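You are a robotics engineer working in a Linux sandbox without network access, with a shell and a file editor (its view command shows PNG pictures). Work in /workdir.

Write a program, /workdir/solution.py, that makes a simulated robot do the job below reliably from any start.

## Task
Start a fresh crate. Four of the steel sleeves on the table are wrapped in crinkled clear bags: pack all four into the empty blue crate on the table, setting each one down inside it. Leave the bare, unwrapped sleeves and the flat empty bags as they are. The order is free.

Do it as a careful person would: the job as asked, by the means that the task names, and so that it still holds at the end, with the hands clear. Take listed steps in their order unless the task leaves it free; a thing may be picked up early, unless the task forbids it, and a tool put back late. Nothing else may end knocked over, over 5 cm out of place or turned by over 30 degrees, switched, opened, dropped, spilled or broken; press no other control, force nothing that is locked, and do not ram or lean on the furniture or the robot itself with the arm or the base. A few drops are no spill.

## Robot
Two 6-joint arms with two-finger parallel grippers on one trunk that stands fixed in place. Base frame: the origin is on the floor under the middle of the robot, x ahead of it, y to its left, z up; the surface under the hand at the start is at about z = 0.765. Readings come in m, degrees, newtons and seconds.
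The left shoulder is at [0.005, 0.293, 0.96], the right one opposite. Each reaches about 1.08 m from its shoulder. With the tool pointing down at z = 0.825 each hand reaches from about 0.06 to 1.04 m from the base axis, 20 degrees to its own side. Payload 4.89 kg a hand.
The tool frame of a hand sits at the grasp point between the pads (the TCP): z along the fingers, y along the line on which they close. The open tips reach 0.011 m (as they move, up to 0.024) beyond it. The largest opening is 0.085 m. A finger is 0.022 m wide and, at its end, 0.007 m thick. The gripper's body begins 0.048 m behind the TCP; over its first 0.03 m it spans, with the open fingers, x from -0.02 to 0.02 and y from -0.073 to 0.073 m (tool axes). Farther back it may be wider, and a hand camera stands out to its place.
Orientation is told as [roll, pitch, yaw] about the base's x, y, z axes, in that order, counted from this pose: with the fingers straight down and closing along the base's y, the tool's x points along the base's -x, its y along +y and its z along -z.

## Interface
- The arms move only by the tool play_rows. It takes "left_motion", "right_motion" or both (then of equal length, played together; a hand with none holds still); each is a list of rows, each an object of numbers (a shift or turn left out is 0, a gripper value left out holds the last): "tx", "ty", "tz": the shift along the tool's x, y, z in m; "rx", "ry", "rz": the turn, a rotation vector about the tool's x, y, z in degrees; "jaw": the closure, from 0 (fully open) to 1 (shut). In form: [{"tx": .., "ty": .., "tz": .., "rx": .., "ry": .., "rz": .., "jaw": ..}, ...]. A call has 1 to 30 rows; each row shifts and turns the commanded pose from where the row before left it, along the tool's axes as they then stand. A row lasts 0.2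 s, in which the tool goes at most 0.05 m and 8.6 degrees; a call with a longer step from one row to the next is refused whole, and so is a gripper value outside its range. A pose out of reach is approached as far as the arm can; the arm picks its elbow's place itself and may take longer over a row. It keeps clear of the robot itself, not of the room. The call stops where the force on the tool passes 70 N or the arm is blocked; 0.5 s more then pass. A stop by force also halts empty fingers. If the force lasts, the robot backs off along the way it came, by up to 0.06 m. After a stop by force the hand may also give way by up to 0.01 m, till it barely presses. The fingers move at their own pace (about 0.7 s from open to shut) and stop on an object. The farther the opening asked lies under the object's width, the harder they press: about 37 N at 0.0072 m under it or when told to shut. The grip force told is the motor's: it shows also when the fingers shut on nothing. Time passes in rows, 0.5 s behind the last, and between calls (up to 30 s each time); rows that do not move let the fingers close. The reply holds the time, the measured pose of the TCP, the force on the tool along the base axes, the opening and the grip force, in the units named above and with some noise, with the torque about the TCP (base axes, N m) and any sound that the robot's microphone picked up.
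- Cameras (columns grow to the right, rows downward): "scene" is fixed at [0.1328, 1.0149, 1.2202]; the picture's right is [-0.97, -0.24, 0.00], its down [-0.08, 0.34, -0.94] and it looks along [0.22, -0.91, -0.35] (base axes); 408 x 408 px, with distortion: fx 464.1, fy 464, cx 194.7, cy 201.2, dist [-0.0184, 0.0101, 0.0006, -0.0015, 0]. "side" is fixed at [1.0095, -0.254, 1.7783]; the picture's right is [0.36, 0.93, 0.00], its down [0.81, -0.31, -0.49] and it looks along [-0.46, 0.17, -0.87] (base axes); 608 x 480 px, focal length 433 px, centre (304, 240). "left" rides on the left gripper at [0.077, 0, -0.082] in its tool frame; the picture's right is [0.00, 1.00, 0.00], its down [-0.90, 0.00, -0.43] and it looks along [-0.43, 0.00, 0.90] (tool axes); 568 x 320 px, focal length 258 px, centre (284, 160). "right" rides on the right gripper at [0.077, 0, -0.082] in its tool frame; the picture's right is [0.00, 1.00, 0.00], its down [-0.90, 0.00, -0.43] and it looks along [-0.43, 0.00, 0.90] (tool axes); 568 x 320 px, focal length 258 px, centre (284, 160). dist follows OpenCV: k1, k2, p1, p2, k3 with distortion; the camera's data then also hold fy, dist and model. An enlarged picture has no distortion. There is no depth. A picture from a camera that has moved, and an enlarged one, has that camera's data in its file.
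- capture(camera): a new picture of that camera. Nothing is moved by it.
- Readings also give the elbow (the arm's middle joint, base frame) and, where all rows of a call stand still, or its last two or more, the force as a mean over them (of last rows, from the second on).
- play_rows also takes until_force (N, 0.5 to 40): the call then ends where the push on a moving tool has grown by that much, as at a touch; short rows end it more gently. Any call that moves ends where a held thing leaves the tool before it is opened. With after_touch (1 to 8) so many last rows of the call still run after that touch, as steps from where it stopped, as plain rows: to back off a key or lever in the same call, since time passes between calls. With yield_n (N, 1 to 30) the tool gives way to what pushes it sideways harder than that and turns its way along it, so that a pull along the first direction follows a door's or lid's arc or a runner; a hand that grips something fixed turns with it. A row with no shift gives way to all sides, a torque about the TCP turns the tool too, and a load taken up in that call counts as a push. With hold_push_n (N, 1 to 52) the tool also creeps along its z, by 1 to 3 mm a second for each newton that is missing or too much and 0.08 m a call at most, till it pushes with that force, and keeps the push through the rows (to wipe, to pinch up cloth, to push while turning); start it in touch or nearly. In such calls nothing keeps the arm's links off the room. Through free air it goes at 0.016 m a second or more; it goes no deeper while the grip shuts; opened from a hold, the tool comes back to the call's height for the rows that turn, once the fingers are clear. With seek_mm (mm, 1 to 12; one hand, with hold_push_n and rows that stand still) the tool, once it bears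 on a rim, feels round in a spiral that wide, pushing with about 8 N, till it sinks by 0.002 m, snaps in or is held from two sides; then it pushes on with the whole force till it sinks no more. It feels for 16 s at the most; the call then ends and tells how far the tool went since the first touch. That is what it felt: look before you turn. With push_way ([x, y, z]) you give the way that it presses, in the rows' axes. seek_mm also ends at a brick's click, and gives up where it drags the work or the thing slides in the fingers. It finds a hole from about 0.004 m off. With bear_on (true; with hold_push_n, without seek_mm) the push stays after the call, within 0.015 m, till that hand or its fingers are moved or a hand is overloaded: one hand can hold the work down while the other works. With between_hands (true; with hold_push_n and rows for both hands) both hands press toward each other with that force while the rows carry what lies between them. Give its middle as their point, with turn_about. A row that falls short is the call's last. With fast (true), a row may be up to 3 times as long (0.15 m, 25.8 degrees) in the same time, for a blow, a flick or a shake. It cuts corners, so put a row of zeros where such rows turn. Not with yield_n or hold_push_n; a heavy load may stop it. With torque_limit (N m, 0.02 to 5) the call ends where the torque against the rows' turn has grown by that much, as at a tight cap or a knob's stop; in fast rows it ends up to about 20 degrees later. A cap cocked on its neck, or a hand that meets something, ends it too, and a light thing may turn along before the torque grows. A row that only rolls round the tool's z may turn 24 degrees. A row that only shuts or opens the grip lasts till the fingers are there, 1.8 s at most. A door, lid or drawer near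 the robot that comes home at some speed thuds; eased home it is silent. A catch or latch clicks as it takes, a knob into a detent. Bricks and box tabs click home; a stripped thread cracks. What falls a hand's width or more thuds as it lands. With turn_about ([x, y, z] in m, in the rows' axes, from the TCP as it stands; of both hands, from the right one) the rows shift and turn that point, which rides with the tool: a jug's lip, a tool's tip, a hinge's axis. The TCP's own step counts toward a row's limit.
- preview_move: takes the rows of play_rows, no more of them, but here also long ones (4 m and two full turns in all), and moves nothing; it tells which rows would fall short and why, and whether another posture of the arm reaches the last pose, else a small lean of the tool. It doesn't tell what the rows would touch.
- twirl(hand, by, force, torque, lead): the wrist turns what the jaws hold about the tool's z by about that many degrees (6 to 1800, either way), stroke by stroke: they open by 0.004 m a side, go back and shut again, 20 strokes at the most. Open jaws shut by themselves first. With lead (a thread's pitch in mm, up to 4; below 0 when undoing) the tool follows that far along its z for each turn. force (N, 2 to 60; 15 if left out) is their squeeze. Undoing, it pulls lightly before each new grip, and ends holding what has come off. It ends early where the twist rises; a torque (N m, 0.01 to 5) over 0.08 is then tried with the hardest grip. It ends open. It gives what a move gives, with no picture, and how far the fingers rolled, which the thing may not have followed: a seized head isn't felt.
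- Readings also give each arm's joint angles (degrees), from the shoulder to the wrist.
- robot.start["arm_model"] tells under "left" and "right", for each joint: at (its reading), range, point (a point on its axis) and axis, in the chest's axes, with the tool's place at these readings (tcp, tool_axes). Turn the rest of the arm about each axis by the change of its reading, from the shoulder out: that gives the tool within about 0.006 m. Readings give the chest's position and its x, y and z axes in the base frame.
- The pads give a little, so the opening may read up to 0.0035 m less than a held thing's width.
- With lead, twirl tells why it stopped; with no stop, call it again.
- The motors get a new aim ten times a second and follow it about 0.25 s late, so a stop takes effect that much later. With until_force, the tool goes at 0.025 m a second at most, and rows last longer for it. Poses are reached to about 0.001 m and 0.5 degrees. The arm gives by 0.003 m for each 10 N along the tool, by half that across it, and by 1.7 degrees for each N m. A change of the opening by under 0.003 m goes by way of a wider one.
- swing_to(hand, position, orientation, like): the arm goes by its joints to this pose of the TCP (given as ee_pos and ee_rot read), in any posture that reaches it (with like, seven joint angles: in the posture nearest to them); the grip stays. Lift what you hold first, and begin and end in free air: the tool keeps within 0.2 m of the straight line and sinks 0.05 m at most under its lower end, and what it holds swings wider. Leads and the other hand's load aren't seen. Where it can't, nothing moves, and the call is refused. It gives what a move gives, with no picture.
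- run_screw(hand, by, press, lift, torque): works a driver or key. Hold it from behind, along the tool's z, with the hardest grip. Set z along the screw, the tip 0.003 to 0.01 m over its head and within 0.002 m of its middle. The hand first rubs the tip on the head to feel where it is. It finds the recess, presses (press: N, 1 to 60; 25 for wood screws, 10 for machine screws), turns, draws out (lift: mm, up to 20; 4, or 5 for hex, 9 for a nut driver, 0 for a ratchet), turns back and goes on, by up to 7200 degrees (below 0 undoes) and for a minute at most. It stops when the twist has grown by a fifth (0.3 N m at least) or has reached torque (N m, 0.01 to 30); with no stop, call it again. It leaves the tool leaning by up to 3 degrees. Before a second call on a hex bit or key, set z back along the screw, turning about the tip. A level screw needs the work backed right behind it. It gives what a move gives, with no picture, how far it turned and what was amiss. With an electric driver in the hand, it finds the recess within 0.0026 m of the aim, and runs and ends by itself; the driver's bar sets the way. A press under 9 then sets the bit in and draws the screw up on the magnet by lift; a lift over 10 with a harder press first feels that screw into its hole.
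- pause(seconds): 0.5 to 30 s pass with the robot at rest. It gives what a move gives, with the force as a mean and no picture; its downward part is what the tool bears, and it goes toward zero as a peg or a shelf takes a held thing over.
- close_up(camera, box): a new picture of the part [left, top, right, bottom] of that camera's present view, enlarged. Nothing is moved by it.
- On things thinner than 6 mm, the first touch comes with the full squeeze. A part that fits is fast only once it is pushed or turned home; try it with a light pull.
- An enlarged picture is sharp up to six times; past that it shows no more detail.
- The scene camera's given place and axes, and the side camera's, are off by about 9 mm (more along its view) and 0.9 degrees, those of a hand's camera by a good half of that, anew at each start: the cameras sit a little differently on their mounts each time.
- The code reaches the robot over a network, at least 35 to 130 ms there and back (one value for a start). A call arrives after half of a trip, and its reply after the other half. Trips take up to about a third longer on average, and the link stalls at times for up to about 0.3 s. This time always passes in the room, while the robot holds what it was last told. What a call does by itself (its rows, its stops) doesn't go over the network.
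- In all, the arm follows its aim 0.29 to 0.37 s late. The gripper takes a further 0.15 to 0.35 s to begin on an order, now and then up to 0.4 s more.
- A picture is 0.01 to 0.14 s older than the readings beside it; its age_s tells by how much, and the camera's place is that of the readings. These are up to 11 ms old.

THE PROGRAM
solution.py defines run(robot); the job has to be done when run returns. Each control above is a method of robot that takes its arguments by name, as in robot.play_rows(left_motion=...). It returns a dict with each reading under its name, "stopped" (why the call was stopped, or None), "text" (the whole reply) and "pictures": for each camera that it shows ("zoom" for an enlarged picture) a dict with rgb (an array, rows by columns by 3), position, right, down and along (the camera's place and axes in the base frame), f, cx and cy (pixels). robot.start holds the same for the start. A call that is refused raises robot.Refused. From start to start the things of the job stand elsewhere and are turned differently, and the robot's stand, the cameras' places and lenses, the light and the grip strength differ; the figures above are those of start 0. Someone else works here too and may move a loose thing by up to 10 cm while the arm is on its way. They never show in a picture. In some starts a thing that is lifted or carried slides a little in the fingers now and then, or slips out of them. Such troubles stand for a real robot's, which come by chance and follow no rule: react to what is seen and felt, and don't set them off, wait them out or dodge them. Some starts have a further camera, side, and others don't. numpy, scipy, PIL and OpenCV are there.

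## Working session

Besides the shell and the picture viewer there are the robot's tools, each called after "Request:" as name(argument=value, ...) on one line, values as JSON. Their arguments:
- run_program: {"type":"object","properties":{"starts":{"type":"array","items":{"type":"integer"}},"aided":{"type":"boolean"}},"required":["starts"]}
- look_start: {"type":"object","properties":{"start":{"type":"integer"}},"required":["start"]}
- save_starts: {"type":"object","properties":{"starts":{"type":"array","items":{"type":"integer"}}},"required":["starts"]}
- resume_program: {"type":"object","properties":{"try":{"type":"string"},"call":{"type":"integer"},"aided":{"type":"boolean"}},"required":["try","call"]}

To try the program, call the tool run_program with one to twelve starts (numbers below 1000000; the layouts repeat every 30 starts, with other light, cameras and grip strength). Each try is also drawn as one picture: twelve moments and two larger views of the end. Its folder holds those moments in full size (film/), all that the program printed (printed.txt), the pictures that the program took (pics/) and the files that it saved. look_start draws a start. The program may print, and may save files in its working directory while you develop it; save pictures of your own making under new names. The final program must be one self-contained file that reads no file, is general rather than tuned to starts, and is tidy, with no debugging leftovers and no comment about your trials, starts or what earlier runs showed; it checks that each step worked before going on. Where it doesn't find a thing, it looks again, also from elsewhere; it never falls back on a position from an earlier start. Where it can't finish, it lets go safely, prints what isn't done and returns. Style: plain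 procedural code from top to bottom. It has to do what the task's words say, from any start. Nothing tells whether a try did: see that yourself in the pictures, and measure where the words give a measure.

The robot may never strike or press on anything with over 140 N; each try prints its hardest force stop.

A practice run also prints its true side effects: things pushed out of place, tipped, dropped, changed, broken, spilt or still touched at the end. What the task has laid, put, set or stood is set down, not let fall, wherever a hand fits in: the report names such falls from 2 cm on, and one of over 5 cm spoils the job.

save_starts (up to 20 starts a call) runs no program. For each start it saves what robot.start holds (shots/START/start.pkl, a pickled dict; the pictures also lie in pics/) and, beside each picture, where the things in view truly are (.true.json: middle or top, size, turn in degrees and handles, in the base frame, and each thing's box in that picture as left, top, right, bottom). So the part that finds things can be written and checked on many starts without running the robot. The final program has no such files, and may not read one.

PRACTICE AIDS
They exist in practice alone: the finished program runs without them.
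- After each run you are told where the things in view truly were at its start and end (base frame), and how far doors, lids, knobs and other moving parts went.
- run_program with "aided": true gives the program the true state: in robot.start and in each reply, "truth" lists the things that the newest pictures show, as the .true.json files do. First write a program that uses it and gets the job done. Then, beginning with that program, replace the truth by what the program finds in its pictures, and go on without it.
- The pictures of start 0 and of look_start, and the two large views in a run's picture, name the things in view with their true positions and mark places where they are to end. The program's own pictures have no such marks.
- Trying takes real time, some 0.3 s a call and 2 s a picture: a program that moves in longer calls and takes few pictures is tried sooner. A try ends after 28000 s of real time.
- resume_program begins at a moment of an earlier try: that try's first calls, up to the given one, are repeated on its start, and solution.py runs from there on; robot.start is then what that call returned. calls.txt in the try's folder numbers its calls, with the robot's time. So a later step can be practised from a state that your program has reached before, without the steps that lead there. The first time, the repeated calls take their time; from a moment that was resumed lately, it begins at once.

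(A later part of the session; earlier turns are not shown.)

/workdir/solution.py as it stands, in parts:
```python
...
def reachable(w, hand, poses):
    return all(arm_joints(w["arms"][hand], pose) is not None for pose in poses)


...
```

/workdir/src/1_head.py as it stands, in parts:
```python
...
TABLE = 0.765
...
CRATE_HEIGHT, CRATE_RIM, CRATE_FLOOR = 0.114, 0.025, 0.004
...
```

View /workdir/dev/a.png

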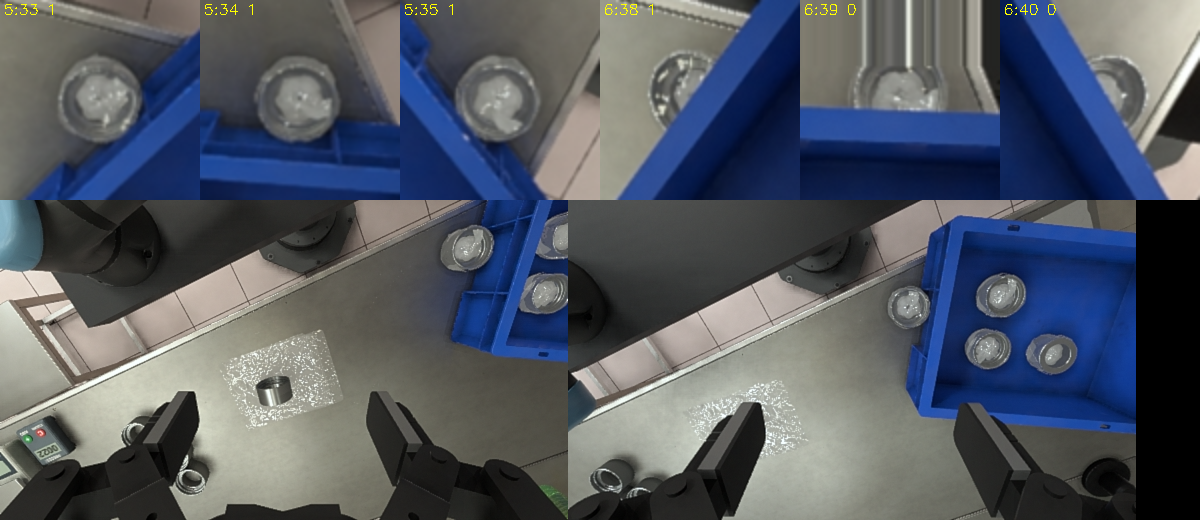

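```bash
cd /workdir && cat dev/build.sh && wc -l src/* && cat src/1_head.py src/2*.py
```

```text
#!/bin/sh
# build.sh [dev]
cd /workdir
python - "$1" <<'P'
import glob,sys
s='\n\n\n'.join(open(f).read().strip('\n') for f in sorted(glob.glob('src/[1-5]_*.py')))+'\n'
if sys.argv[1]=='dev': s+=open('dev/shim.py').read()
open('solution.py','w').write(s); compile(s,'s','exec'); print(len(s.splitlines()),'lines')
P
  112 src/1_head.py
  214 src/2_see.py
  108 src/3_move.py
  145 src/4_plan.py
  201 src/5_job.py
  780 total
"""Packs the four bagged steel sleeves into the blue crate, seeing with the two hand cameras.

A pose is [x, y, z, roll, lean, heading], as ee_pos and ee_rot read; a positive lean brings the
hand's camera on top. The crate is [x, y, direction of its long side]. All that is known about the
robot and the table is kept in one dict, w.
"""
import cv2
import numpy as np
from scipy.ndimage import maximum_filter
from scipy.spatial import ConvexHull
from scipy.spatial.transform import Rotation

HANDS = ("left", "right")
OTHER = {"left": "right", "right": "left"}
UP = np.array([0.0, 0.0, 1.0])
TOOL_DOWN = np.diag([-1.0, 1.0, -1.0])
CAMERA_PLACE = np.array([0.077, 0.0, -0.082])
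CAMERA_AXES = np.array([[0.0, 1.0, 0.0], [-0.9026, 0.0, -0.4305], [-0.4305, 0.0, 0.9026]])

WANTED = 4
TABLE = 0.765
RADIUS, HEIGHT = 0.035, 0.036  # a sleeve in its bag; the steel is a millimetre smaller
CRATE_HALF = np.array([0.2, 0.15])
CRATE_HEIGHT, CRATE_RIM, CRATE_FLOOR = 0.114, 0.025, 0.004
SLOTS = np.array([(a, b) for a in (-0.062, 0.062) for b in (-0.044, 0.044)])  # along and across the crate

LEAST_FIT, LEAST_CLOSE_FIT = 0.36, 0.42  # of a sleeve's outline, in several views and in one from near by
DARKEST_BAG = 0.5  # a bore darker than this, in log brightness, is bare steel

GRIP_ABOVE = 0.006  # the TCP over a gripped sleeve's middle
LIFT = 0.05  # a sleeve is carried this low wherever nothing is in the way
HOVER = 0.24  # how far back along the fingers a grip begins and ends
TRAVEL_HEIGHT = TABLE + 0.3
LEANS = (0, 10, 20, 30, 40, 50)

PARK = {"left": (0.35, 0.8, 1.25, 0, -28, -55), "right": (0.35, -0.8, 1.25, 0, -35, 60)}
SURVEY = {
    "right": [(0.35, -0.15, 1.2, 0, 10, 0), (0.68, -0.15, 1.2, 0, 10, 0), (0.8, -0.25, 1.2, 0, 30, 120),
              (0.65, -0.45, 1.2, 0, 10, 90), (0.65, -0.35, 1.2, 0, 20, -90)],
    "left": [(0.5, 0.6, 1.25, 0, 10, -15), (0.45, 0.35, 1.25, 0, 10, 0), (0.72, 0.15, 1.2, 0, 5, 70),
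             (0.35, 0.1, 1.2, 0, 10, 0), (0.55, 0.0, 1.2, 0, 15, -100), (0.8, 0.05, 1.2, 0, 30, -150)]}
SURVEY_SHIFTS = ((0, 0, 0, 0, 0, 0), (0, 0.07, -0.06, 0, 0, 25), (-0.05, -0.07, -0.03, 0, 0, -25))
WORK_MIDDLE, WORK_HALF = (0.68, 0.0), (0.5, 0.72)  # the part of the room that the arms reach
MOVES_PER_SURVEY = 25


# Geometry

def unit(degrees):
    return np.array([np.cos(np.radians(degrees)), np.sin(np.radians(degrees))])


def direction(vector):
    return np.degrees(np.arctan2(vector[1], vector[0]))


def wrap(degrees):
    return (degrees + 180.0) % 360.0 - 180.0


def length(vectors):
    return np.linalg.norm(vectors, axis=-1)


def grid(centre, half, step):
    """Level points round a centre, as an array of rows by columns by 3."""
    nx, ny = np.round(np.broadcast_to(half, 2) / step)
    x, y = np.meshgrid(step * np.arange(-nx, nx + 1), step * np.arange(-ny, ny + 1), indexing="ij")
    return np.stack([x, y, np.zeros_like(x)], -1) + centre


def tool_axes(pose):
    return Rotation.from_euler("xyz", pose[3:], degrees=True).as_matrix() @ TOOL_DOWN


def backed(pose, distance):
    return np.array([*(pose[:3] - distance * tool_axes(pose)[:, 2]), *pose[3:]])


def at_height(pose, z):
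    return np.array([*pose[:2], z, *pose[3:]])


def path_through(poses, step=0.04):
    """Poses from the first to the last, close enough together for one row each."""
    path = [np.array(poses[0], float)]
    for goal in poses[1:]:
        change = goal - path[-1]
        rows = int(np.ceil(max(length(change[:3]) / step, length(change[3:]) / 6.5, 1)))
        path += list(np.linspace(path[-1], goal, rows + 1)[1:])
    return path


def crate_axes(crate):
    return np.array([unit(crate[2]), unit(crate[2] + 90)])


def outside_crate(crate, points):
    """How far points lie beyond the crate's outer edge, seen from above; below zero inside."""
    beyond = np.abs((points[..., :2] - crate[:2]) @ crate_axes(crate).T) - CRATE_HALF
    return length(np.maximum(beyond, 0)) + np.minimum(beyond.max(-1), 0)


def floor_at(crate, point):
    return TABLE + CRATE_FLOOR * (outside_crate(crate, point) < 0)


def half_height(axis):
    """Of a sleeve that lies flat, with its axis up, or stands on its edge."""
    return HEIGHT / 2 if axis[2] else RADIUS


# Pictures

def make_view(picture):
    """A picture with its camera, its blue parts, and its edges and thin bright lines by direction."""
    rgb = picture["rgb"].astype(np.float32) + 12
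    grey = np.log(rgb.mean(2))
    smooth = cv2.GaussianBlur(grey, (0, 0), 0.9)
    gy, gx = np.gradient(smooth - cv2.GaussianBlur(smooth, (0, 0), 2.7))
    edge = np.dstack([gx * gx - gy * gy, 2 * gx * gy]) / (gx * gx + gy * gy + 0.006 ** 2)[..., None]
    (yy, xy), (_, xx) = (np.gradient(slope) for slope in np.gradient(smooth))
    ridge = -np.dstack([xx, xy, yy]) / np.sqrt(xx * xx + 2 * xy * xy + yy * yy + 0.012 ** 2)[..., None]
    blue = np.clip((np.log(rgb[..., 2] / rgb[..., 0]) - 0.3) / 0.6, 0, 1) * (rgb[..., 2] > 1.1 * rgb[..., 1])
    return dict(grey=grey, edge=edge, ridge=ridge, blue=blue, eye=np.array(picture["position"]),
                axes=np.array([picture["right"], picture["down"], picture["along"]]),
                f=picture["f"], centre=np.array([picture["cx"], picture["cy"]]) - 0.5)


def project(view, points):
    local = (points - view["eye"]) @ view["axes"].T
    return (view["centre"] + view["f"] * local[..., :2] / np.maximum(local[..., 2:], 1e-3)).astype(np.float32)


def lookup(view, field, points):
    """A field of the view where these points (rows by columns by 3) show; zero outside the picture."""
    return cv2.remap(view[field], project(view, points), None, cv2.INTER_LINEAR)


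def mount_error(views, opening):
    """How far a hand's camera sits from its given place, along its own axes, by where the fingers show."""
    brightest = cv2.GaussianBlur(np.max([view["grey"] for view in views], 0), (0, 0), 1.0)
    nominal = dict(views[0], eye=CAMERA_PLACE, axes=CAMERA_AXES, slope=np.dstack(np.gradient(brightest)[::-1]))
    corners = np.array([(-0.0095, 0, -0.02), (-0.0095, 0, 0.005), (-0.006, 0, 0.011), (0.006, 0, 0.011),
                        (0.009, 0.001, 0.011), (0.009, 0.006, 0.011)]) + [0, opening / 2, 0]
    ends = np.concatenate([corners, corners * [1, -1, 1]]).reshape(-1, 2, 3)
    along = project(nominal, ends[:, 1]) - project(nominal, ends[:, 0])
    outward = along[:, ::-1] * [-1, 1] / length(along)[:, None] * np.repeat([[-1], [1]], 3, 0)
    error = np.zeros(3)
    for steps in (np.linspace(-0.021, 0.021, 31), np.linspace(-0.0016, 0.0016, 17)):
        tried = error + np.stack(np.meshgrid(steps, steps, steps), -1).reshape(-1, 3)
        shifts = (tried @ CAMERA_AXES)[:, None]
        slopes = [lookup(nominal, "slope", np.linspace(a, b, 8) - shifts).mean(1) @ normal
                  for (a, b), normal in zip(ends, outward)]
        error = tried[np.sqrt(np.maximum(slopes, 0)).sum(0).argmax()]
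    return error


def remounted(view, error):
    """The view from the camera's true place, with a mask of what the fingers leave clear."""
    in_tool = dict(view, eye=CAMERA_PLACE + error @ CAMERA_AXES, axes=CAMERA_AXES)
    clear = np.ones_like(view["grey"])
    for finger in (FINGER, FINGER * [1, -1, 1]):
        cv2.fillConvexPoly(clear, cv2.convexHull(project(in_tool, finger).astype(np.int32)), 0)
    clear = cv2.erode(clear, np.ones((5, 5)), borderValue=0)
    return dict(view, eye=view["eye"] + error @ view["axes"], clear=clear)


# Finding the crate

def crate_match(views, crates, reach):
    """For each trial crate, how sharply the blue ends along its outline, within reach on either side."""
    score = np.zeros(len(crates))
    for turn, out, along in ((0, 0, 1), (90, 1, 0), (180, 0, 1), (270, 1, 0)):
        normal, side = (np.c_[unit(crates[:, 2] + turn + t).T, np.zeros(len(crates))][:, None] for t in (0, 90))
        edge = CRATE_HALF[out] * normal + CRATE_HALF[along] * np.linspace(-0.9, 0.9, 16)[:, None] * side
        edge[..., :2] += crates[:, None, :2]
        edge[..., 2] = TABLE + CRATE_HEIGHT
        for view in views:
            shown = (((view["eye"] - edge) * normal).sum(-1) < 0) * lookup(view, "clear", edge + reach * normal)
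            for offset in (0.3 * reach, reach):
                inner, outer = (lookup(view, "blue", edge + sign * offset * normal) for sign in (-1, 1))
                score += (shown * (inner - outer)).mean(1) / 2
    return score


def fit_crate(views, crate, spans):
    """Shifts and turns the crate, in ever finer steps, till its rim lies where the views show it."""
    for span in spans:
        steps = np.linspace(-span, span, 9)
        tried = crate + np.stack(np.meshgrid(steps, steps, 250 * steps), -1).reshape(-1, 3)
        crate = tried[crate_match(views, tried, max(span / 2, 0.004)).argmax()]
    return crate


def find_crate(views):
    """The crate on the table, or None: a patch of its size that is blue at the rim's height from all sides."""
    points = grid([0.7, 0.0, TABLE + CRATE_HEIGHT], (0.65, 0.85), 0.01)
    seen = sum(lookup(view, "clear", points) for view in views)
    blue = (sum(lookup(view, "blue", points) for view in views) / (seen + 0.5)).astype(np.float32)
    best, crate = 0.35, None
    for turn in range(0, 180, 6):
        beyond = outside_crate([0, 0, turn], grid([0, 0, 0], 0.3, 0.01))
        inside, around = beyond < 0, (beyond > 0) & (beyond < 0.05)
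        score = cv2.filter2D(blue, -1, inside / inside.sum() - around / around.sum(), borderType=cv2.BORDER_CONSTANT)
        if score.max() > best:
            best, crate = score.max(), np.array([*points.reshape(-1, 3)[score.argmax(), :2], turn])
    return crate


# Finding sleeves

def ring_map(view, points):
    """How well a sleeve's upper rim would fit at each point of a level grid with steps of 2 mm."""
    grey = lookup(view, "grey", points)
    gx, gy = np.gradient(cv2.GaussianBlur(grey, (0, 0), 0.7) - cv2.GaussianBlur(grey, (0, 0), 3.0))
    weight = lookup(view, "clear", points) / (gx * gx + gy * gy + 0.01 ** 2)
    x, y, _ = grid([0, 0, 0], 0.04, 0.002).T
    ring = np.exp(-0.5 * ((np.hypot(x, y) - RADIUS + 0.002) / 0.002) ** 2)
    angle = 2 * np.arctan2(x, y)
    return sum(cv2.filter2D(field * weight, -1, ring * wave / ring.sum(), borderType=cv2.BORDER_CONSTANT)
               for field, wave in ((gx * gx - gy * gy, np.cos(angle)), (2 * gx * gy, np.sin(angle))))


def outline(sight, axis):
    """A sleeve's edges as seen from sight: offsets from its middle and directions, the nearer rim's first."""
    radius, half = RADIUS - 0.001, HEIGHT / 2 - 0.0005
    axis = axis if axis @ sight > 0 else -axis
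    side = np.cross(axis, sight) / length(np.cross(axis, sight))
    front = np.cross(side, axis)
    cos, sin = unit(np.arange(0, 360, 7.5))[:, :, None]
    out, tangent = cos * side + sin * front, cos * front - sin * side
    facing = out @ sight > radius
    rim = facing | (sight @ axis > half)
    points = [(radius - 0.0007) * out[rim] + half * axis, radius * out[facing] - half * axis]
    directions = [tangent[rim], tangent[facing]]
    rise = radius / (sight @ front)
    if rise < 1:
        along = np.linspace(-half, half, 2 + round(8 * (sight @ front) / length(sight)))[1:-1, None] * axis
        points += [radius * (sign * np.sqrt(1 - rise ** 2) * side + rise * front) + along for sign in (-1, 1)]
        directions.append(np.tile(axis, (2 * len(along), 1)))
    return np.vstack(points), np.vstack(directions), rim.sum()


def sleeve_match(view, middles, axis):
    """How well a sleeve's outline fits the view at each point of a grid, judged by its weakest side."""
    middle = middles.mean((0, 1))
    points, directions, rim = outline(view["eye"] - middle, axis)
    ahead, behind = (project(view, middle + points + sign * 0.002 * directions) for sign in (1, -1))
    normal = direction((ahead - behind).T) + 90
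    tried = middles.reshape(-1, 1, 3) + points
    cos, sin = unit(normal[:rim])
    fit = np.einsum("ijk,kj->ij", lookup(view, "edge", tried), unit(2 * normal))
    fit[:, :rim] += np.einsum("ijk,kj->ij", lookup(view, "ridge", tried[:, :rim]), [cos * cos, 2 * cos * sin, sin * sin])
    round_middle = direction((ahead - project(view, middle)).T)
    sides = np.c_[round_middle[:, None] - np.arange(0, 360, 45), 2 * normal[:, None] - np.arange(0, 360, 60)]
    weights = np.maximum(unit(sides)[0], 0.001)
    return (fit @ (weights / weights.sum(0))).min(1).reshape(middles.shape[:2])


def mean_of_best(maps):
    return np.sort(maps, 0)[-min(3, (len(maps) + 2) // 2):].mean(0)


def fit_sleeve(views, xy, floor, axis, half, step):
    """The best fit within half of xy; each view may be off by 5 mm, as its camera's aim isn't exact."""
    middle = np.array([*xy, floor + half_height(axis)])
    middles = grid(middle, half, step)
    maps = np.array([sleeve_match(view, middles, axis) for view in views])
    slack = 1 + 2 * round(0.005 / step)
    fused = cv2.GaussianBlur(mean_of_best(maximum_filter(maps, (1, slack, slack))), (0, 0), 0.003 / step)
    return dict(middle=middles.reshape(-1, 3)[fused.argmax()], axis=axis, score=fused.max())


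def bore_darkness(views, sleeve):
    """How dark a sleeve's bore is beside its brightest parts: bare steel shows nearly black there, a bag veils it."""
    axis, darkness = sleeve["axis"], []
    across = np.cross(axis, [0.6, 0.8, 0.1]) / length(np.cross(axis, [0.6, 0.8, 0.1]))
    disc = grid([0, 0, 0], RADIUS, 0.0015) @ [across, np.cross(axis, across), axis]
    middles = grid(sleeve["middle"], 0.0075, 0.0015)
    maps = [sleeve_match(view, middles, axis) for view in views]
    for view, fit in zip(views, maps):
        middle = middles.reshape(-1, 3)[fit.argmax()]
        face = axis * np.sign(axis @ (view["eye"] - middle)) * HEIGHT / 2
        sight = middle + face + disc - view["eye"]
        sight /= np.abs(sight @ axis)[..., None]
        step, far_end = (length(np.cross(disc + depth * sight, axis)) for depth in (0.011, HEIGHT))
        grey = lookup(view, "grey", middle + face + disc)
        if fit.max() > 0.6 * sleeve["score"]:
            darkness += list(np.percentile(grey[length(disc) < 0.031], 90) - grey[(step < 0.021) & (far_end > 0.025)])
    return np.median(darkness) if darkness else np.inf


def shows(view, crate, point):
    """Whether the view looks down on most of a sleeve here, past the fingers and the crate's wall."""
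    sight = view["eye"] - point
    at_rim = point + sight * min((TABLE + CRATE_HEIGHT - point[2]) / sight[2], 1)
    past_wall = outside_crate(crate, at_rim) < -CRATE_RIM if outside_crate(crate, point) < 0 else outside_crate(crate, at_rim) > 0
    return past_wall and sight[2] > 0.5 * length(sight) and lookup(view, "clear", grid(point, 0.03, 0.01)).mean() > 0.85


def find_sleeves(views, crate, centre, half):
    """The sleeves within half of centre, lying flat or standing on edge, the surest first."""
    points = grid([*centre, TABLE + HEIGHT], np.add(half, 0.04), 0.002)
    rings = np.sort([maximum_filter(ring_map(view, points), 7) for view in views], 0)[-2:].mean(0)
    rings = cv2.GaussianBlur(rings, (0, 0), 2)
    peaks = (rings == maximum_filter(rings, 21)) & (rings > 0.33) & (np.abs(points[..., :2] - centre) < half).all(-1)
    fits = []
    for point in points[peaks][np.argsort(-rings[peaks])][:30]:
        showing = [view for view in views if shows(view, crate, point)]
        beyond = outside_crate(crate, point)
        if len(showing) < 2 or -CRATE_RIM - 0.005 < beyond < 0:
            continue
        floor = floor_at(crate, point)
        sleeve = fit_sleeve(showing, point[:2], floor, UP, 0.024, 0.002)
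        if sleeve["score"] < 0.55:
            on_edge = [fit_sleeve(showing, point[:2], floor, np.append(unit(turn), 0), 0.015, 0.003) for turn in range(0, 180, 12)]
            sleeve = max([sleeve, *on_edge], key=lambda fit: fit["score"])
        if sleeve["score"] > LEAST_FIT:
            darkness = bore_darkness(showing, sleeve) if beyond > 0 else 0.0
            margin = min(sleeve["score"] - LEAST_FIT, DARKEST_BAG - darkness)
            fits.append(dict(sleeve, margin=margin, bagged=margin > 0, packed=False, moves=0))
    fits.sort(key=lambda fit: -fit["score"])
    return [fit for i, fit in enumerate(fits) if all(length(fit["middle"] - surer["middle"]) > 0.05 for surer in fits[:i])]
```

```bash
cd /workdir && cat src/3*.py src/4*.py
```

```text
# Reach and clearance

def box_points(x0, x1, y0, y1, z0, z1):
    sides = [np.linspace(a, b, 2 + int((b - a) / 0.03)) for a, b in ((x0, x1), (y0, y1), (z0, z1))]
    return np.stack(np.meshgrid(*sides), -1).reshape(-1, 3)


FINGER = np.vstack([box_points(-0.011, 0.011, 0.043, 0.053, -0.02, 0.016),
                    box_points(-0.014, 0.014, 0.043, 0.066, -0.048, -0.022)])
HAND = np.vstack([FINGER, FINGER * [1, -1, 1],
                  box_points(-0.02, 0.02, -0.073, 0.073, -0.078, -0.048),
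                  box_points(-0.03, 0.03, -0.066, 0.066, -0.11, -0.078),
                  box_points(-0.058, 0.04, -0.025, 0.025, -0.118, -0.075),
                  box_points(0.06, 0.105, -0.018, 0.018, -0.115, -0.07),
                  box_points(-0.04, 0.04, -0.04, 0.04, -0.24, -0.11)])
UNDER_ARM = grid(-0.06 * UP, 0.05, 0.05).reshape(-1, 3)
FOOT = np.c_[RADIUS * unit(np.arange(0, 360, 20)).T, np.zeros(18)]


def arm_shape(model, chest):
    """The lengths of an arm's links, from its joints' axes."""
    point = np.array(model["point"]) + chest
    across = np.array(model["axis"][1])
    link = [length(np.cross(b - a, across)) for a, b in zip(point, point[1:])]
    return dict(base=point[0], upper=link[2], fore=link[3], offset=(point[5] - point[0]) @ across,
                wrist=length(np.cross(point[6] - point[5], model["axis"][6])),
                tool=abs((point[5] - chest - model["tcp"]) @ model["axis"][6]))


def arm_joints(arm, pose):
    """The arm's joints from the wrist to the elbow with the tool at this pose, or None out of reach."""
    axes = tool_axes(pose)
    wrist = pose[:3] - arm["tool"] * axes[:, 2]
    out = (wrist - arm["base"])[:2]
    if length(out) < 0.24:
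        return None
    bearing = direction(out) - np.degrees(np.arcsin(arm["offset"] / length(out)))
    across = np.append(unit(bearing + 90), 0)
    link = np.cross(axes[:, 2], across)
    link /= length(link)
    knuckle = wrist - arm["wrist"] * link
    end = knuckle - arm["offset"] * across
    span = length(end - arm["base"])
    twist = direction([-link @ axes[:, 0], np.cross(link, axes[:, 0]) @ axes[:, 2]])
    twist = pose[5] - bearing + wrap(twist - pose[5] + bearing)
    if not 0.2 < span < arm["upper"] + arm["fore"] - 0.008 or abs(twist) > 170:
        return None
    toward = (end - arm["base"]) / span
    along = (span ** 2 + arm["upper"] ** 2 - arm["fore"] ** 2) / (2 * span)
    elbow = arm["base"] + along * toward + np.sqrt(arm["upper"] ** 2 - along ** 2) * np.cross(toward, across)
    return np.array([wrist, knuckle, end, elbow])


def reachable(w, hand, poses):
    return all(arm_joints(w["arms"][hand], pose) is not None for pose in poses)


# Moving

def present(w, hand):
    """The measured pose; the joints tell on which side of a half turn the heading lies."""
    pose = np.array([*w["now"][hand + "_ee_pos"], *w["now"][hand + "_ee_rot"]])
    angles = w["now"][hand + "_joint angles"]
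    heading = (angles[0] - angles[6]) * (1 if hand == "right" else -1)
    pose[5] = heading + wrap(pose[5] - heading)
    return pose


def move(w, hand, goals, step=0.04, **options):
    """Moves through the goals and comes to rest; tells whether the hand got there."""
    path = path_through([present(w, hand), *goals], step)[1:] + [goals[-1]]
    for first in range(0, len(path), 30):
        poses, rows = [present(w, hand), *path[first:first + 30]], []
        for a, b in zip(poses, poses[1:]):
            shift = tool_axes(a).T @ (b[:3] - a[:3])
            turn = Rotation.from_matrix(tool_axes(a).T @ tool_axes(b)).as_rotvec(degrees=True)
            rows.append(dict(zip(("tx", "ty", "tz", "rx", "ry", "rz"), map(float, [*shift, *turn]))))
        try:
            w["now"] = w["robot"].play_rows(**{hand + "_motion": rows}, **options)
        except w["robot"].Refused:
            return False
        if w["now"]["stopped"] or length(present(w, hand)[:3] - poses[-1][:3]) > 0.009:
            return False
    return True


def set_jaws(w, hand, closure):
    w["now"] = w["robot"].play_rows(**{hand + "_motion": [{"jaw": closure}]})
    return w["now"][hand + "_width"]


def travel(w, hand, goal):
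    """Takes an empty hand high over the table to a pose; where it must, by way of poses in easy reach."""
    start, goal = present(w, hand), np.array(goal, float)
    base = w["arms"][hand]["base"][:2]
    high = [at_height(pose, max(pose[2], TRAVEL_HEIGHT)) for pose in (start, goal)]
    easy = [np.array([*(base + 0.55 * unit(bearing)), z, 0, 0, bearing])
            for bearing, z in np.linspace(*[(direction(pose[:2] - base), pose[2]) for pose in high], 3)]
    for way in (high, [high[0], easy[2]], [easy[0], high[1]], easy):
        if reachable(w, hand, path_through([start, *way, goal])[1:]):
            break
    return reachable(w, hand, [goal]) and move(w, hand, [*way, goal])


def park(w, hand):
    return length(present(w, hand)[:3] - PARK[hand][:3]) < 0.02 or travel(w, hand, PARK[hand])


# Planning

def body(w, hand, pose, load):
    """Points on the hand, under its wrist and forearm, and round the foot of the sleeve that it holds, if any."""
    joints = arm_joints(w["arms"][hand], pose)
    arm = np.vstack([joints[:2], np.linspace(*joints[2:], 6)])[:, None] + UNDER_ARM
    points = [pose[:3] + HAND @ tool_axes(pose).T, arm.reshape(-1, 3)]
    if load:
        points.append(pose[:3] + FOOT - (GRIP_ABOVE + half_height(load["axis"])) * UP)
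    return np.vstack(points)


def gaps(w, points, sleeves):
    """How far the points lie beside, and how far above, the crate's wall and each of the sleeves."""
    beyond = outside_crate(w["crate"], points)
    beside, tops = [np.maximum(beyond, -beyond - CRATE_RIM)], [TABLE + CRATE_HEIGHT]
    for sleeve in sleeves:
        spare = 0.0 if sleeve["axis"][2] else 0.008
        beside.append(length(points[..., :2] - sleeve["middle"][:2]) - RADIUS - spare)
        tops.append(sleeve["middle"][2] + half_height(sleeve["axis"]) + spare)
    return np.array(beside), np.array([points[..., 2] - top for top in tops])


def roomy_poses(w, hand, middle, headings, lean, others, load=None):
    """The two poses for gripping or setting down at middle that leave the most room, each with its cost."""
    failed = [pose[5] for pose in w["failed"] if length(pose[:2] - middle[:2]) < 0.03]
    if len(failed) >= 3:
        return []
    rated = []
    for heading in headings:
        pose = np.array([*(middle + GRIP_ABOVE * UP), 0, lean, heading])
        empty = [backed(pose, distance) for distance in (0, 0.025, 0.05, 0.08, 0.12, HOVER)]
        laden = [at_height(pose, pose[2] + rise) for rise in (0, 0.04, 0.08, 0.16) if load]
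        if all(abs(wrap(heading - before)) > 40 for before in failed) and reachable(w, hand, empty + laden):
            points = np.vstack([body(w, hand, p, None) for p in empty] + [body(w, hand, p, load) for p in laden])
            room = np.hypot(*np.maximum(gaps(w, points, others), 0)).min()
            if room > 0.008:
                rated.append((0.4 * lean + 1500 * max(0.028 - room, 0), pose))
    return sorted(rated, key=lambda entry: entry[0])[:2]


def headings_at(w, hand, xy, axis=UP):
    """The headings to choose from; a sleeve on its edge is gripped across its axis."""
    bearing = direction(xy - w["arms"][hand]["base"][:2])
    if axis[2]:
        return bearing + np.array(sorted(np.arange(-165, 166, 7.5), key=abs))
    return bearing + wrap(direction(axis) - bearing + np.array([0, 180]))


def off_table(w, xy):
    """How far points lie outside the area in which things have been seen, which is surely table."""
    sides = ConvexHull(w["ground"]).equations
    return (xy @ sides[:, :2].T + sides[:, 2]).max(-1)


def crowding(xy, sleeves):
    """Grows toward each sleeve, most toward those on edge, which are easily knocked over."""
    return sum(weight * np.maximum(1 - length(xy - sleeve["middle"][:2]) / reach, 0) ** 2
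               for sleeve in sleeves for weight, reach in [(1, 0.16) if sleeve["axis"][2] else (6, 0.25)])


def carry_curves(w, hand, start, end, others):
    """Smooth curves over the table from start to end, the safest first: short, and wide of other sleeves."""
    bends = grid([0, 0, 0], 0.4, 0.1).reshape(-1, 3)[:, :2]
    t = np.linspace(0, 1, 36)[:, None]
    curves = (start + (end - start) * t + 3 * t * (1 - t) * ((1 - t) * bends[:, None, None] + t * bends[:, None])).reshape(-1, len(t), 2)
    reach = length(curves - w["arms"][hand]["base"][:2])
    risk = (1 + 15 * crowding(curves, others) + 4 * (outside_crate(w["crate"], curves) < 0.08)
            + 200 * np.maximum(off_table(w, curves) - RADIUS, 0)
            + 300 * np.maximum(reach - max(reach[0, 0], reach[0, -1], 0.85), 0))
    return curves[np.argsort((length(np.gradient(curves, axis=1)) * risk).sum(1))]


def carry_route(w, hand, start, end, load, others):
    """Poses from start to end that stay low and rise only where they must, or None out of reach."""
    for curve in carry_curves(w, hand, start[:2], end[:2], others)[:12]:
        way = np.append(0, length(np.diff(curve, axis=0)).cumsum()) + 1e-6
        even = np.linspace(0, way[-1], 2 + int(max(way[-1] / 0.025, abs(end[5] - start[5]) / 6)))
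        route = np.linspace(start, end, len(even))
        route[:, :2] = np.transpose([np.interp(even, way, values) for values in curve.T])
        if reachable(w, hand, route):
            beside, above = gaps(w, np.array([body(w, hand, pose, load) for pose in route]), others)
            rise = np.where(beside < 0.03, 0.035 - above, 0).clip(0).max((0, 2))
            route[:, 2] += (rise - 1.5 * np.abs(even - even[:, None])).max(1)
            if reachable(w, hand, route):
                return route
    return None


def crate_spots(w, hand, offsets, others):
    """The free ones of these places in the crate, those farthest from the other arm first."""
    spots = [w["crate"][:2] + offset @ crate_axes(w["crate"]) for offset in offsets]
    spots = [xy for xy in spots if all(length(xy - sleeve["middle"][:2]) > 2 * RADIUS + 0.008 for sleeve in others)]
    return [(-30 * length(xy - w["arms"][OTHER[hand]]["base"][:2]), xy) for xy in spots]


def table_spots(w, hand, sleeve, others):
    """Free places on the table, within easy reach of the arm that stands nearer the crate."""
    bases = [w["arms"][h]["base"][:2] for h in HANDS]
    packer = min(bases, key=lambda base: length(base - w["crate"][:2]))
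    spots = []
    for xy in grid([*w["crate"][:2], 0], 0.8, 0.03).reshape(-1, 3)[:, :2]:
        far = [length(xy - base) for base in (packer, w["arms"][hand]["base"][:2])]
        if max(far) < 0.95 and min(far) > 0.4 and outside_crate(w["crate"], xy) > 0.07 and off_table(w, xy) < 0.02:
            tight = 300 * crowding(xy, others) + 300 * max(0.12 - outside_crate(w["crate"], xy), 0)
            spots.append((tight + 200 * max(max(far) - 0.85, 0) + 60 * length(xy - sleeve["middle"][:2]), xy))
    return sorted(spots, key=lambda entry: entry[0])[:4]


def plan_move(w, sleeve, spots):
    """The best hand, grip, way and pose for setting this sleeve down on one of each hand's spots."""
    others = [other for other in w["sleeves"] if other is not sleeve]
    choices = []
    for hand in HANDS:
        headings = headings_at(w, hand, sleeve["middle"][:2], sleeve["axis"])
        for lean in LEANS:
            grips = roomy_poses(w, hand, sleeve["middle"], headings, lean, others)
            for spot_cost, xy in spots[hand] if grips else []:
                middle = np.append(xy, floor_at(w["crate"], xy) + half_height(sleeve["axis"]))
                for place_cost, place in roomy_poses(w, hand, middle, headings_at(w, hand, xy), lean, others, sleeve):
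                    choices += [(cost + spot_cost + place_cost + 0.02 * abs(grip[5] - place[5]), hand, grip, place)
                                for cost, grip in grips]
    for _, hand, grip, place in sorted(choices, key=lambda entry: entry[0])[:20]:
        lifted = backed(grip, LIFT / unit(grip[4])[0])
        route = carry_route(w, hand, lifted, at_height(place, place[2] + LIFT), sleeve, others)
        if route is not None:
            return dict(sleeve=sleeve, hand=hand, grip=grip, route=route, place=place)
    return None


def next_plan(w):
    """A move into one of the crate's slots; else to a handier place on the table; else anywhere into the crate."""
    waiting = [sleeve for sleeve in w["sleeves"] if sleeve["bagged"] and not sleeve["packed"]]
    anywhere = grid([0, 0, 0], (0.12, 0.07), 0.035).reshape(-1, 3)[:, :2]
    for sleeve in sorted(waiting, key=lambda sleeve: outside_crate(w["crate"], sleeve["middle"])):
        others = [other for other in w["sleeves"] if other is not sleeve]
        plan = plan_move(w, sleeve, {hand: crate_spots(w, hand, SLOTS, others) for hand in HANDS})
        if not plan and sleeve["moves"] == 0 and outside_crate(w["crate"], sleeve["middle"]) > 0:
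            plan = plan_move(w, sleeve, {hand: table_spots(w, hand, sleeve, others) for hand in HANDS})
        plan = plan or plan_move(w, sleeve, {hand: crate_spots(w, hand, anywhere, others) for hand in HANDS})
        if plan:
            return plan
    return None
```

```bash
cd /workdir && cat src/5*.py; cat dev/hack.py; cat dev/shim.py
```

```text
# Keeping track of the table

def bagged(w):
    return [sleeve for sleeve in w["sleeves"] if sleeve["bagged"]]


def look(w, hand):
    return remounted(make_view(w["robot"].capture(camera=hand)["pictures"][hand]), w["mount"][hand])


def views_from(w, hand, poses):
    """Parks the other hand, then takes a picture from each of the poses that this one gets to."""
    return [look(w, hand) for pose in poses if park(w, OTHER[hand]) and travel(w, hand, pose)]


def note_sleeves(w, views, centre, half):
    """Brings the list of sleeves up to date with what the views show within half of centre."""
    found, unseen = find_sleeves(views, w["crate"], centre, half), []
    for sleeve in found:
        if not sleeve["axis"][2] and not w["slipped"]:  # on edge, the bore tells too little to take one by it alone
            sleeve["bagged"] = False
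    for old in w["sleeves"]:
        same = [sleeve for sleeve in found if length(sleeve["middle"] - old["middle"]) < 0.035]
        in_sight = ((np.abs(old["middle"][:2] - centre) + 0.03 < half).all()
                    and sum(shows(view, w["crate"], old["middle"]) for view in views) >= 3)
        if same:
            same[0].update(bagged=old["bagged"], packed=old["packed"], moves=old["moves"])
        elif not (old["bagged"] and in_sight):
            unseen.append(old)
    w["sleeves"] = found + unseen
    for sleeve in sorted(bagged(w), key=lambda sleeve: -sleeve["margin"] - sleeve["packed"])[WANTED:]:
        sleeve["bagged"] = False
    w["ground"] += [sleeve["middle"][:2] for sleeve in found if sleeve["score"] > 0.5]


def survey(w, shift):
    """Looks over the whole table with one hand after the other; tells whether the crate was found."""
    views = []
    for hand in ("right", "left"):
        w["mount"][hand] = np.zeros(3)
        taken = views_from(w, hand, np.add(SURVEY[hand], shift))
        if taken:
            w["mount"][hand] = mount_error(taken, w["now"][hand + "_width"])
        views += [remounted(view, w["mount"][hand]) for view in taken]
    crate = find_crate(views) if views else None
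    if crate is None:
        return False
    w["crate"], w["failed"] = fit_crate(views, crate, (0.04, 0.012, 0.004)), []
    w["ground"] += list(w["crate"][:2] + SLOTS @ crate_axes(w["crate"]))
    w["sleeves"] = [sleeve for sleeve in w["sleeves"] if sleeve["packed"] or not (sleeve["bagged"] or sleeve["axis"][2])]
    note_sleeves(w, views, WORK_MIDDLE, WORK_HALF)
    return True


def station(w, hand, xy, heading):
    """A pose that looks at xy along this heading, drawn toward the shoulder till it is in reach."""
    base = w["arms"][hand]["base"][:2]
    wanted = xy - 0.08 * unit(heading) - base
    for distance in np.arange(max(length(wanted), 0.4), 0.39, -0.03):
        place = base + distance * unit(direction(wanted))
        lean = np.clip(direction([0.44, (place - xy) @ unit(heading) - 0.07]) + 25, -20, 25)
        pose = np.array([*place, TABLE + 0.36, 0, lean, heading])
        if reachable(w, hand, [pose]):
            break
    return pose


def search(w, hand, xy):
    """Looks at the surroundings of xy from three sides, and at the crate too if xy lies in it."""
    in_crate = outside_crate(w["crate"], xy) < 0
    centre = w["crate"][:2] if in_crate else xy
    bearing = direction(centre - w["arms"][hand]["base"][:2])
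    views = views_from(w, hand, [station(w, hand, centre, bearing + turn) for turn in (-50, 0, 50)])
    if len(views) >= 2:
        if in_crate:
            w["crate"] = fit_crate(views, w["crate"], (0.1, 0.04, 0.012, 0.004))
        note_sleeves(w, views, centre, (0.28, 0.28))


# Moving a sleeve

def holding(w, hand):
    return abs(w["now"][hand + "_width"] - 2 * RADIUS) < 0.007


def take_hold(w, hand, sleeve, grip):
    """Grips the sleeve, looking twice on the way whether it still lies there; tells whether it is held."""
    if not (park(w, OTHER[hand]) and travel(w, hand, backed(grip, HOVER))):
        return False
    middles = grid(sleeve["middle"], 0.02, 0.001)
    if sleeve_match(look(w, hand), middles, sleeve["axis"]).max() < LEAST_CLOSE_FIT or not move(w, hand, [backed(grip, 0.05)]):
        return False
    match = sleeve_match(look(w, hand), middles, sleeve["axis"])
    grip = np.array([*middles.reshape(-1, 3)[match.argmax(), :2], *grip[2:]])
    if match.max() < LEAST_CLOSE_FIT or not move(w, hand, [backed(grip, 0.045)]):
        return False
    move(w, hand, [grip], step=0.005, until_force=6)
    if length(present(w, hand)[:3] - grip[:3]) > 0.006:
        return False
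    set_jaws(w, hand, 1.0)
    return holding(w, hand)


def lower(w, hand, way):
    """Follows the way down, and a little past its end, till the held sleeve bears on something."""
    move(w, hand, [*way, at_height(way[-1], way[-1][2] - 0.015)], step=0.006, until_force=4)


def deliver(w, hand, route, place):
    """Carries the held sleeve along the route and feels its way down; tells whether it rests at the place."""
    top = np.flatnonzero(route[:, 2] > route[:, 2].max() - 0.01)[-1]
    if not move(w, hand, route[:top + 1], step=0.03):
        return False
    lower(w, hand, [*route[top + 1:], place])
    miss = present(w, hand)[:3] - place[:3]
    return holding(w, hand) and length(miss[:2]) < 0.01 and -0.008 < miss[2] < 0.025


def withdraw(w, hand):
    """Opens the hand and draws it back along its fingers; tells whether it is clear above the crate's height."""
    if set_jaws(w, hand, 0.0) < 2 * RADIUS + 0.007:
        return False
    pose = present(w, hand)
    distance = HOVER - (pose[2] - TABLE - HEIGHT) / unit(pose[4])[0]
    if distance > 0.02:
        move(w, hand, [backed(pose, distance)], step=0.03)
    return present(w, hand)[2] > TABLE + CRATE_HEIGHT + 0.04


def way_back(w, hand, route):
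    """The part of the route that lies behind the hand, from the hand to its start."""
    return route[length(route[:, :3] - present(w, hand)[:3]).argmin()::-1]


def carry_out(w, sleeve, hand, grip, route, place):
    """Makes a planned move, then looks where the sleeve has ended; tells whether the hand came free."""
    w["sleeves"] = [other for other in w["sleeves"] if other is not sleeve]
    if not take_hold(w, hand, sleeve, grip):
        w["failed"].append(grip)
        visited = [grip]
    elif deliver(w, hand, route, place):
        packed = outside_crate(w["crate"], place) < 0
        w["sleeves"].append(dict(sleeve, middle=place[:3] - GRIP_ABOVE * UP, packed=packed, moves=sleeve["moves"] + 1))
        visited = [place]
    elif holding(w, hand):  # the way is blocked: back to where it lay
        w["failed"].append(place)
        if not deliver(w, hand, way_back(w, hand, route), grip) and holding(w, hand):
            lower(w, hand, [at_height(present(w, hand), grip[2])])
        visited = [place, present(w, hand)]
    else:  # it slipped out, a little before the hand came to a stop
        w["slipped"] = True
        behind = way_back(w, hand, route)
        visited = [behind[:4][-1], behind[:11][-1], place]
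    if not withdraw(w, hand):
        return False
    for pose in visited:
        search(w, hand, pose[:2])
        if len(bagged(w)) == WANTED:
            break
    return True


# The job

def in_crate(w):
    return [sleeve for sleeve in bagged(w) if outside_crate(w["crate"], sleeve["middle"]) < 0]


def pack(w):
    """Moves sleeves while there is a plan for one; surveys again, from elsewhere, while any is missing."""
    for shift in 2 * SURVEY_SHIFTS:
        if not survey(w, shift):
            print("The crate is not in sight.")
            continue
        for _ in range(MOVES_PER_SURVEY):
            plan = next_plan(w)
            if plan is None:
                break
            if not carry_out(w, **plan):
                print(f"The {plan['hand']} hand does not come clear.")
                return
        if len(in_crate(w)) == WANTED:
            break
    for hand in HANDS:
        if not park(w, hand):
            print(f"The {hand} hand is not parked.")


def run(robot):
    chest = np.array(robot.start["chest position"])
    arms = {hand: arm_shape(robot.start["arm_model"][hand], chest) for hand in HANDS}
    w = dict(robot=robot, now=robot.start, arms=arms, mount={}, crate=None, sleeves=[], ground=[], failed=[], slipped=False)
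    pack(w)
    inside = in_crate(w)
    fallen = sum(not sleeve["packed"] for sleeve in inside)
    if len(inside) < WANTED:
        print(f"Not done: only {len(inside)} of the {WANTED} bagged sleeves are seen in the crate.")
    elif fallen:
        print(f"Not done: all bagged sleeves are in the crate, but {fallen} fell in and could not be set down.")
    else:
        print("Done: all bagged sleeves are set down in the crate.")

# ---- fault injection (development only) ----
_deliver=deliver; _H=dict(n=0,rng=None)
def deliver(w,hand,route,place):
    if _H['rng'] is None: _H['rng']=np.random.default_rng(int(w['robot'].start['left_ee_pos'][0]*1e4))
    rng=_H['rng']; high=np.flatnonzero(route[:,2]>0.9)
    if _H['n']<4 and len(high)>2 and rng.random()<0.6:
        _H['n']+=1; k=int(rng.choice(high)); k=max(k,1)
        first=max(k-12,0)
        if first: move(w,hand,route[:first],step=0.03)
        P=path_through([present(w,hand),*route[first:k+1]],0.03); j=max(len(P)-4,1)
        P=P+list(route[k+1:k+3]); rows=[]
        for a,b in zip(P,P[1:]):
            sh=tool_axes(a).T@(b[:3]-a[:3]); tu=Rotation.from_matrix(tool_axes(a).T@tool_axes(b)).as_rotvec(degrees=True)
            rows.append(dict(zip(("tx","ty","tz","rx","ry","rz"),map(float,[*sh,*tu]))))
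        rows=rows[:30]; rows[min(j,len(rows)-1)]['jaw']=0.0
        try: w['now']=w['robot'].play_rows(**{hand+'_motion':rows})
        except w['robot'].Refused as e: print('refused',e); return _deliver(w,hand,route,place)
        set_jaws(w,hand,0.0)
        print('INJECTED DROP near',route[k],'outside',outside_crate(w['crate'],route[k]))
        return False
    return _deliver(w,hand,route,place)
_note2=note_sleeves
def note_sleeves(w,views,centre,half):
    _note2(w,views,centre,half)
    T={}
    for e in _LOG[-len(views):]:
        for t in e['truth'] or []:
            if t['name'].startswith('bagged'): T[tuple(np.round(t['centre'],2))]=(np.array(t['centre']),t.get('tilt'))
    for c,tilt in T.values():
        m=min(bagged(w),key=lambda s:length(s['middle']-c),default=None)
        if m is None or length(m['middle']-c)>0.012 or 8<tilt<172: print('   TRUTH',c,'tilt',tilt,'outside',round(float(outside_crate(w['crate'],c)),3),'miss',m and round(float(length(m['middle']-c)),3))


# ---- development shim: logs pictures, truth and prints ----
import pickle as _pickle, traceback as _tb, time as _time, builtins as _b
np.set_printoptions(precision=3,suppress=True,linewidth=200)
_OUT=open('out.txt','w'); _LOG=[]; _core=run
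def print(*a):
    _b.print(*a,file=_OUT,flush=True)
    if str(a[0]).startswith(('Done','Not done','The ')): _b.print(*a)
class _Robot:
    def __init__(s,r): s.r=r; s.start=r.start; s.Refused=r.Refused; s.now=r.start; s.truth=r.start.get('truth'); s.n=0
    def __getattr__(s,name):
        def call(**k):
            import sys
            f=sys._getframe(1); names=[]
            while f and f.f_code.co_name not in('run',): names.append(f.f_code.co_name); f=f.f_back
            r=getattr(s.r,name)(**k); s.n+=1
            if name in('capture','close_up'):
                s.truth=r.get('truth')
                _LOG.append(dict(tag='/'.join(names[::-1]),cam=k['camera'],pic=list(r['pictures'].values())[0],truth=r.get('truth'),now={a:v for a,v in s.now.items() if a not in('pictures','text','truth','arm_model')}))
                print(f'  [{s.n}] pic {len(_LOG)-1}',k['camera'],'/'.join(names[::-1]))
            else:
                s.now=r; h='left' if 'left_motion' in k else 'right'
                print(f'  [{s.n}]',r['time_s'],'/'.join(names[::-1]),h,len(k.get(h+'_motion',[])),r[h+'_ee_pos'],r[h+'_ee_rot'],'w',r[h+'_width'],'F',r[h+'_contact_force'],r['stopped'] or '',r.get('heard',''))
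            return r
        return call
def run(robot):
    t=_time.process_time()
    try: _core(_Robot(robot))
    except Exception: print(_tb.format_exc()); _b.print(_tb.format_exc()[-600:])
    finally:
        _pickle.dump(_LOG,open('log.pkl','wb')); print('cpu',_time.process_time()-t)

_next_plan=next_plan
def next_plan(w):
    p=_next_plan(w)
    print('PLAN',p and (p['hand'],p['grip'],'->',p['place'],len(p['route']),'top',round(p['route'][:,2].max(),3)))
    return p
_note=note_sleeves
def note_sleeves(w,views,centre,half):
    _note(w,views,centre,half)
    print('NOTE',len(views),'views at',np.array(centre),'crate',w['crate'],'bare',sum(not s['bagged'] for s in w['sleeves']))
    for s in w['sleeves']:
        if s['bagged'] or not s['axis'][2] or s['score']<0.5: print('     ',s['middle'],'flat' if s['axis'][2] else 'EDGE',round(float(s['score']),2),'bagged' if s['bagged'] else 'bare','packed' if s['packed'] else '',s['moves'])
_th=take_hold
def take_hold(w,hand,sleeve,grip):
    global sleeve_match
    sm=sleeve_match
    def sleeve_match(v,m,a):
        r=sm(v,m,a); print('   LOOK',round(float(r.max()),2),(m.reshape(-1,3)[r.argmax()]-sleeve['middle'])[:2]); return r
    try: return _th(w,hand,sleeve,grip)
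    finally: sleeve_match=sm
```

```bash
cd /workdir && python - <<'P'
import re
s=open('src/1_head.py').read()
s=s.replace("""CRATE_HEIGHT, CRATE_RIM, CRATE_FLOOR = 0.114, 0.025, 0.004
""","""CRATE_HEIGHT, CRATE_RIM, CRATE_FLOOR = 0.114, 0.025, 0.004
CRATE_OVERHANG = 0.012  # of the rim, beyond the lower half of the wall
""")
open('src/1_head.py','w').write(s)
s=open('src/4_plan.py').read()
s=s.replace("""    beside, tops = [np.maximum(beyond, -beyond - CRATE_RIM)], [TABLE + CRATE_HEIGHT]
""","""    set_back = CRATE_OVERHANG * (points[..., 2] < TABLE + CRATE_HEIGHT / 2)
    beside, tops = [np.maximum(beyond + set_back, -beyond - CRATE_RIM)], [TABLE + CRATE_HEIGHT]
""")
s=s.replace("""            if reachable(w, hand, route):
                return route
""","""            if reachable(w, hand, route):
                return np.vstack([start, route])
""")
open('src/4_plan.py','w').write(s)
P
dev/build.sh dev; cat dev/hack.py >> solution.py; ls; ls runs* 2>/dev/null | tail -20; cat dev/rep.py
```

```text
834 lines
dev
pics
runs
shots
solution.py
src
start0
011_start75
011_start76
011_start77
011_start78
011_start79
011_start80
011_start81
011_start82
011_start83
011_start84
011_start85
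011_start86
012_start100
012_start103
012_start87
012_start88
012_start89
012_start90
012_start92
012_start95
import sys,glob,re
for d in sorted(glob.glob(f'/workdir/runs/{sys.argv[1]}_start*'),key=lambda d:int(d.split('start')[1])):
    t=open(d+'/out.txt').read(); looks=[float(x) for x in re.findall(r'LOOK (\S+)',t)]
    ok=[x for x in looks if x>=0.42]; no=[x for x in looks if x<0.42]
    odd=[l[:170] for l in t.splitlines() if 'stopped' in l and 'left the tool' not in l and not ('lower' in l and 'as was asked' in l)]
    print(d.split('/')[-1],'plans',t.count('PLAN (')  ,'surveys',len(re.findall(r'NOTE \d+ views at \[0.68 0.  \]',t)),'slips',t.count('left the tool'),'minlook',min(ok,default=0),'rejected',no,'short',len(re.findall(r'NOTE [012] views',t)),'edgebag',t.count(' bagged') and len(re.findall(r'EDGE \S+ bagged',t)),t.splitlines()[-2][:40])
    for l in odd: print('    ',l)
```

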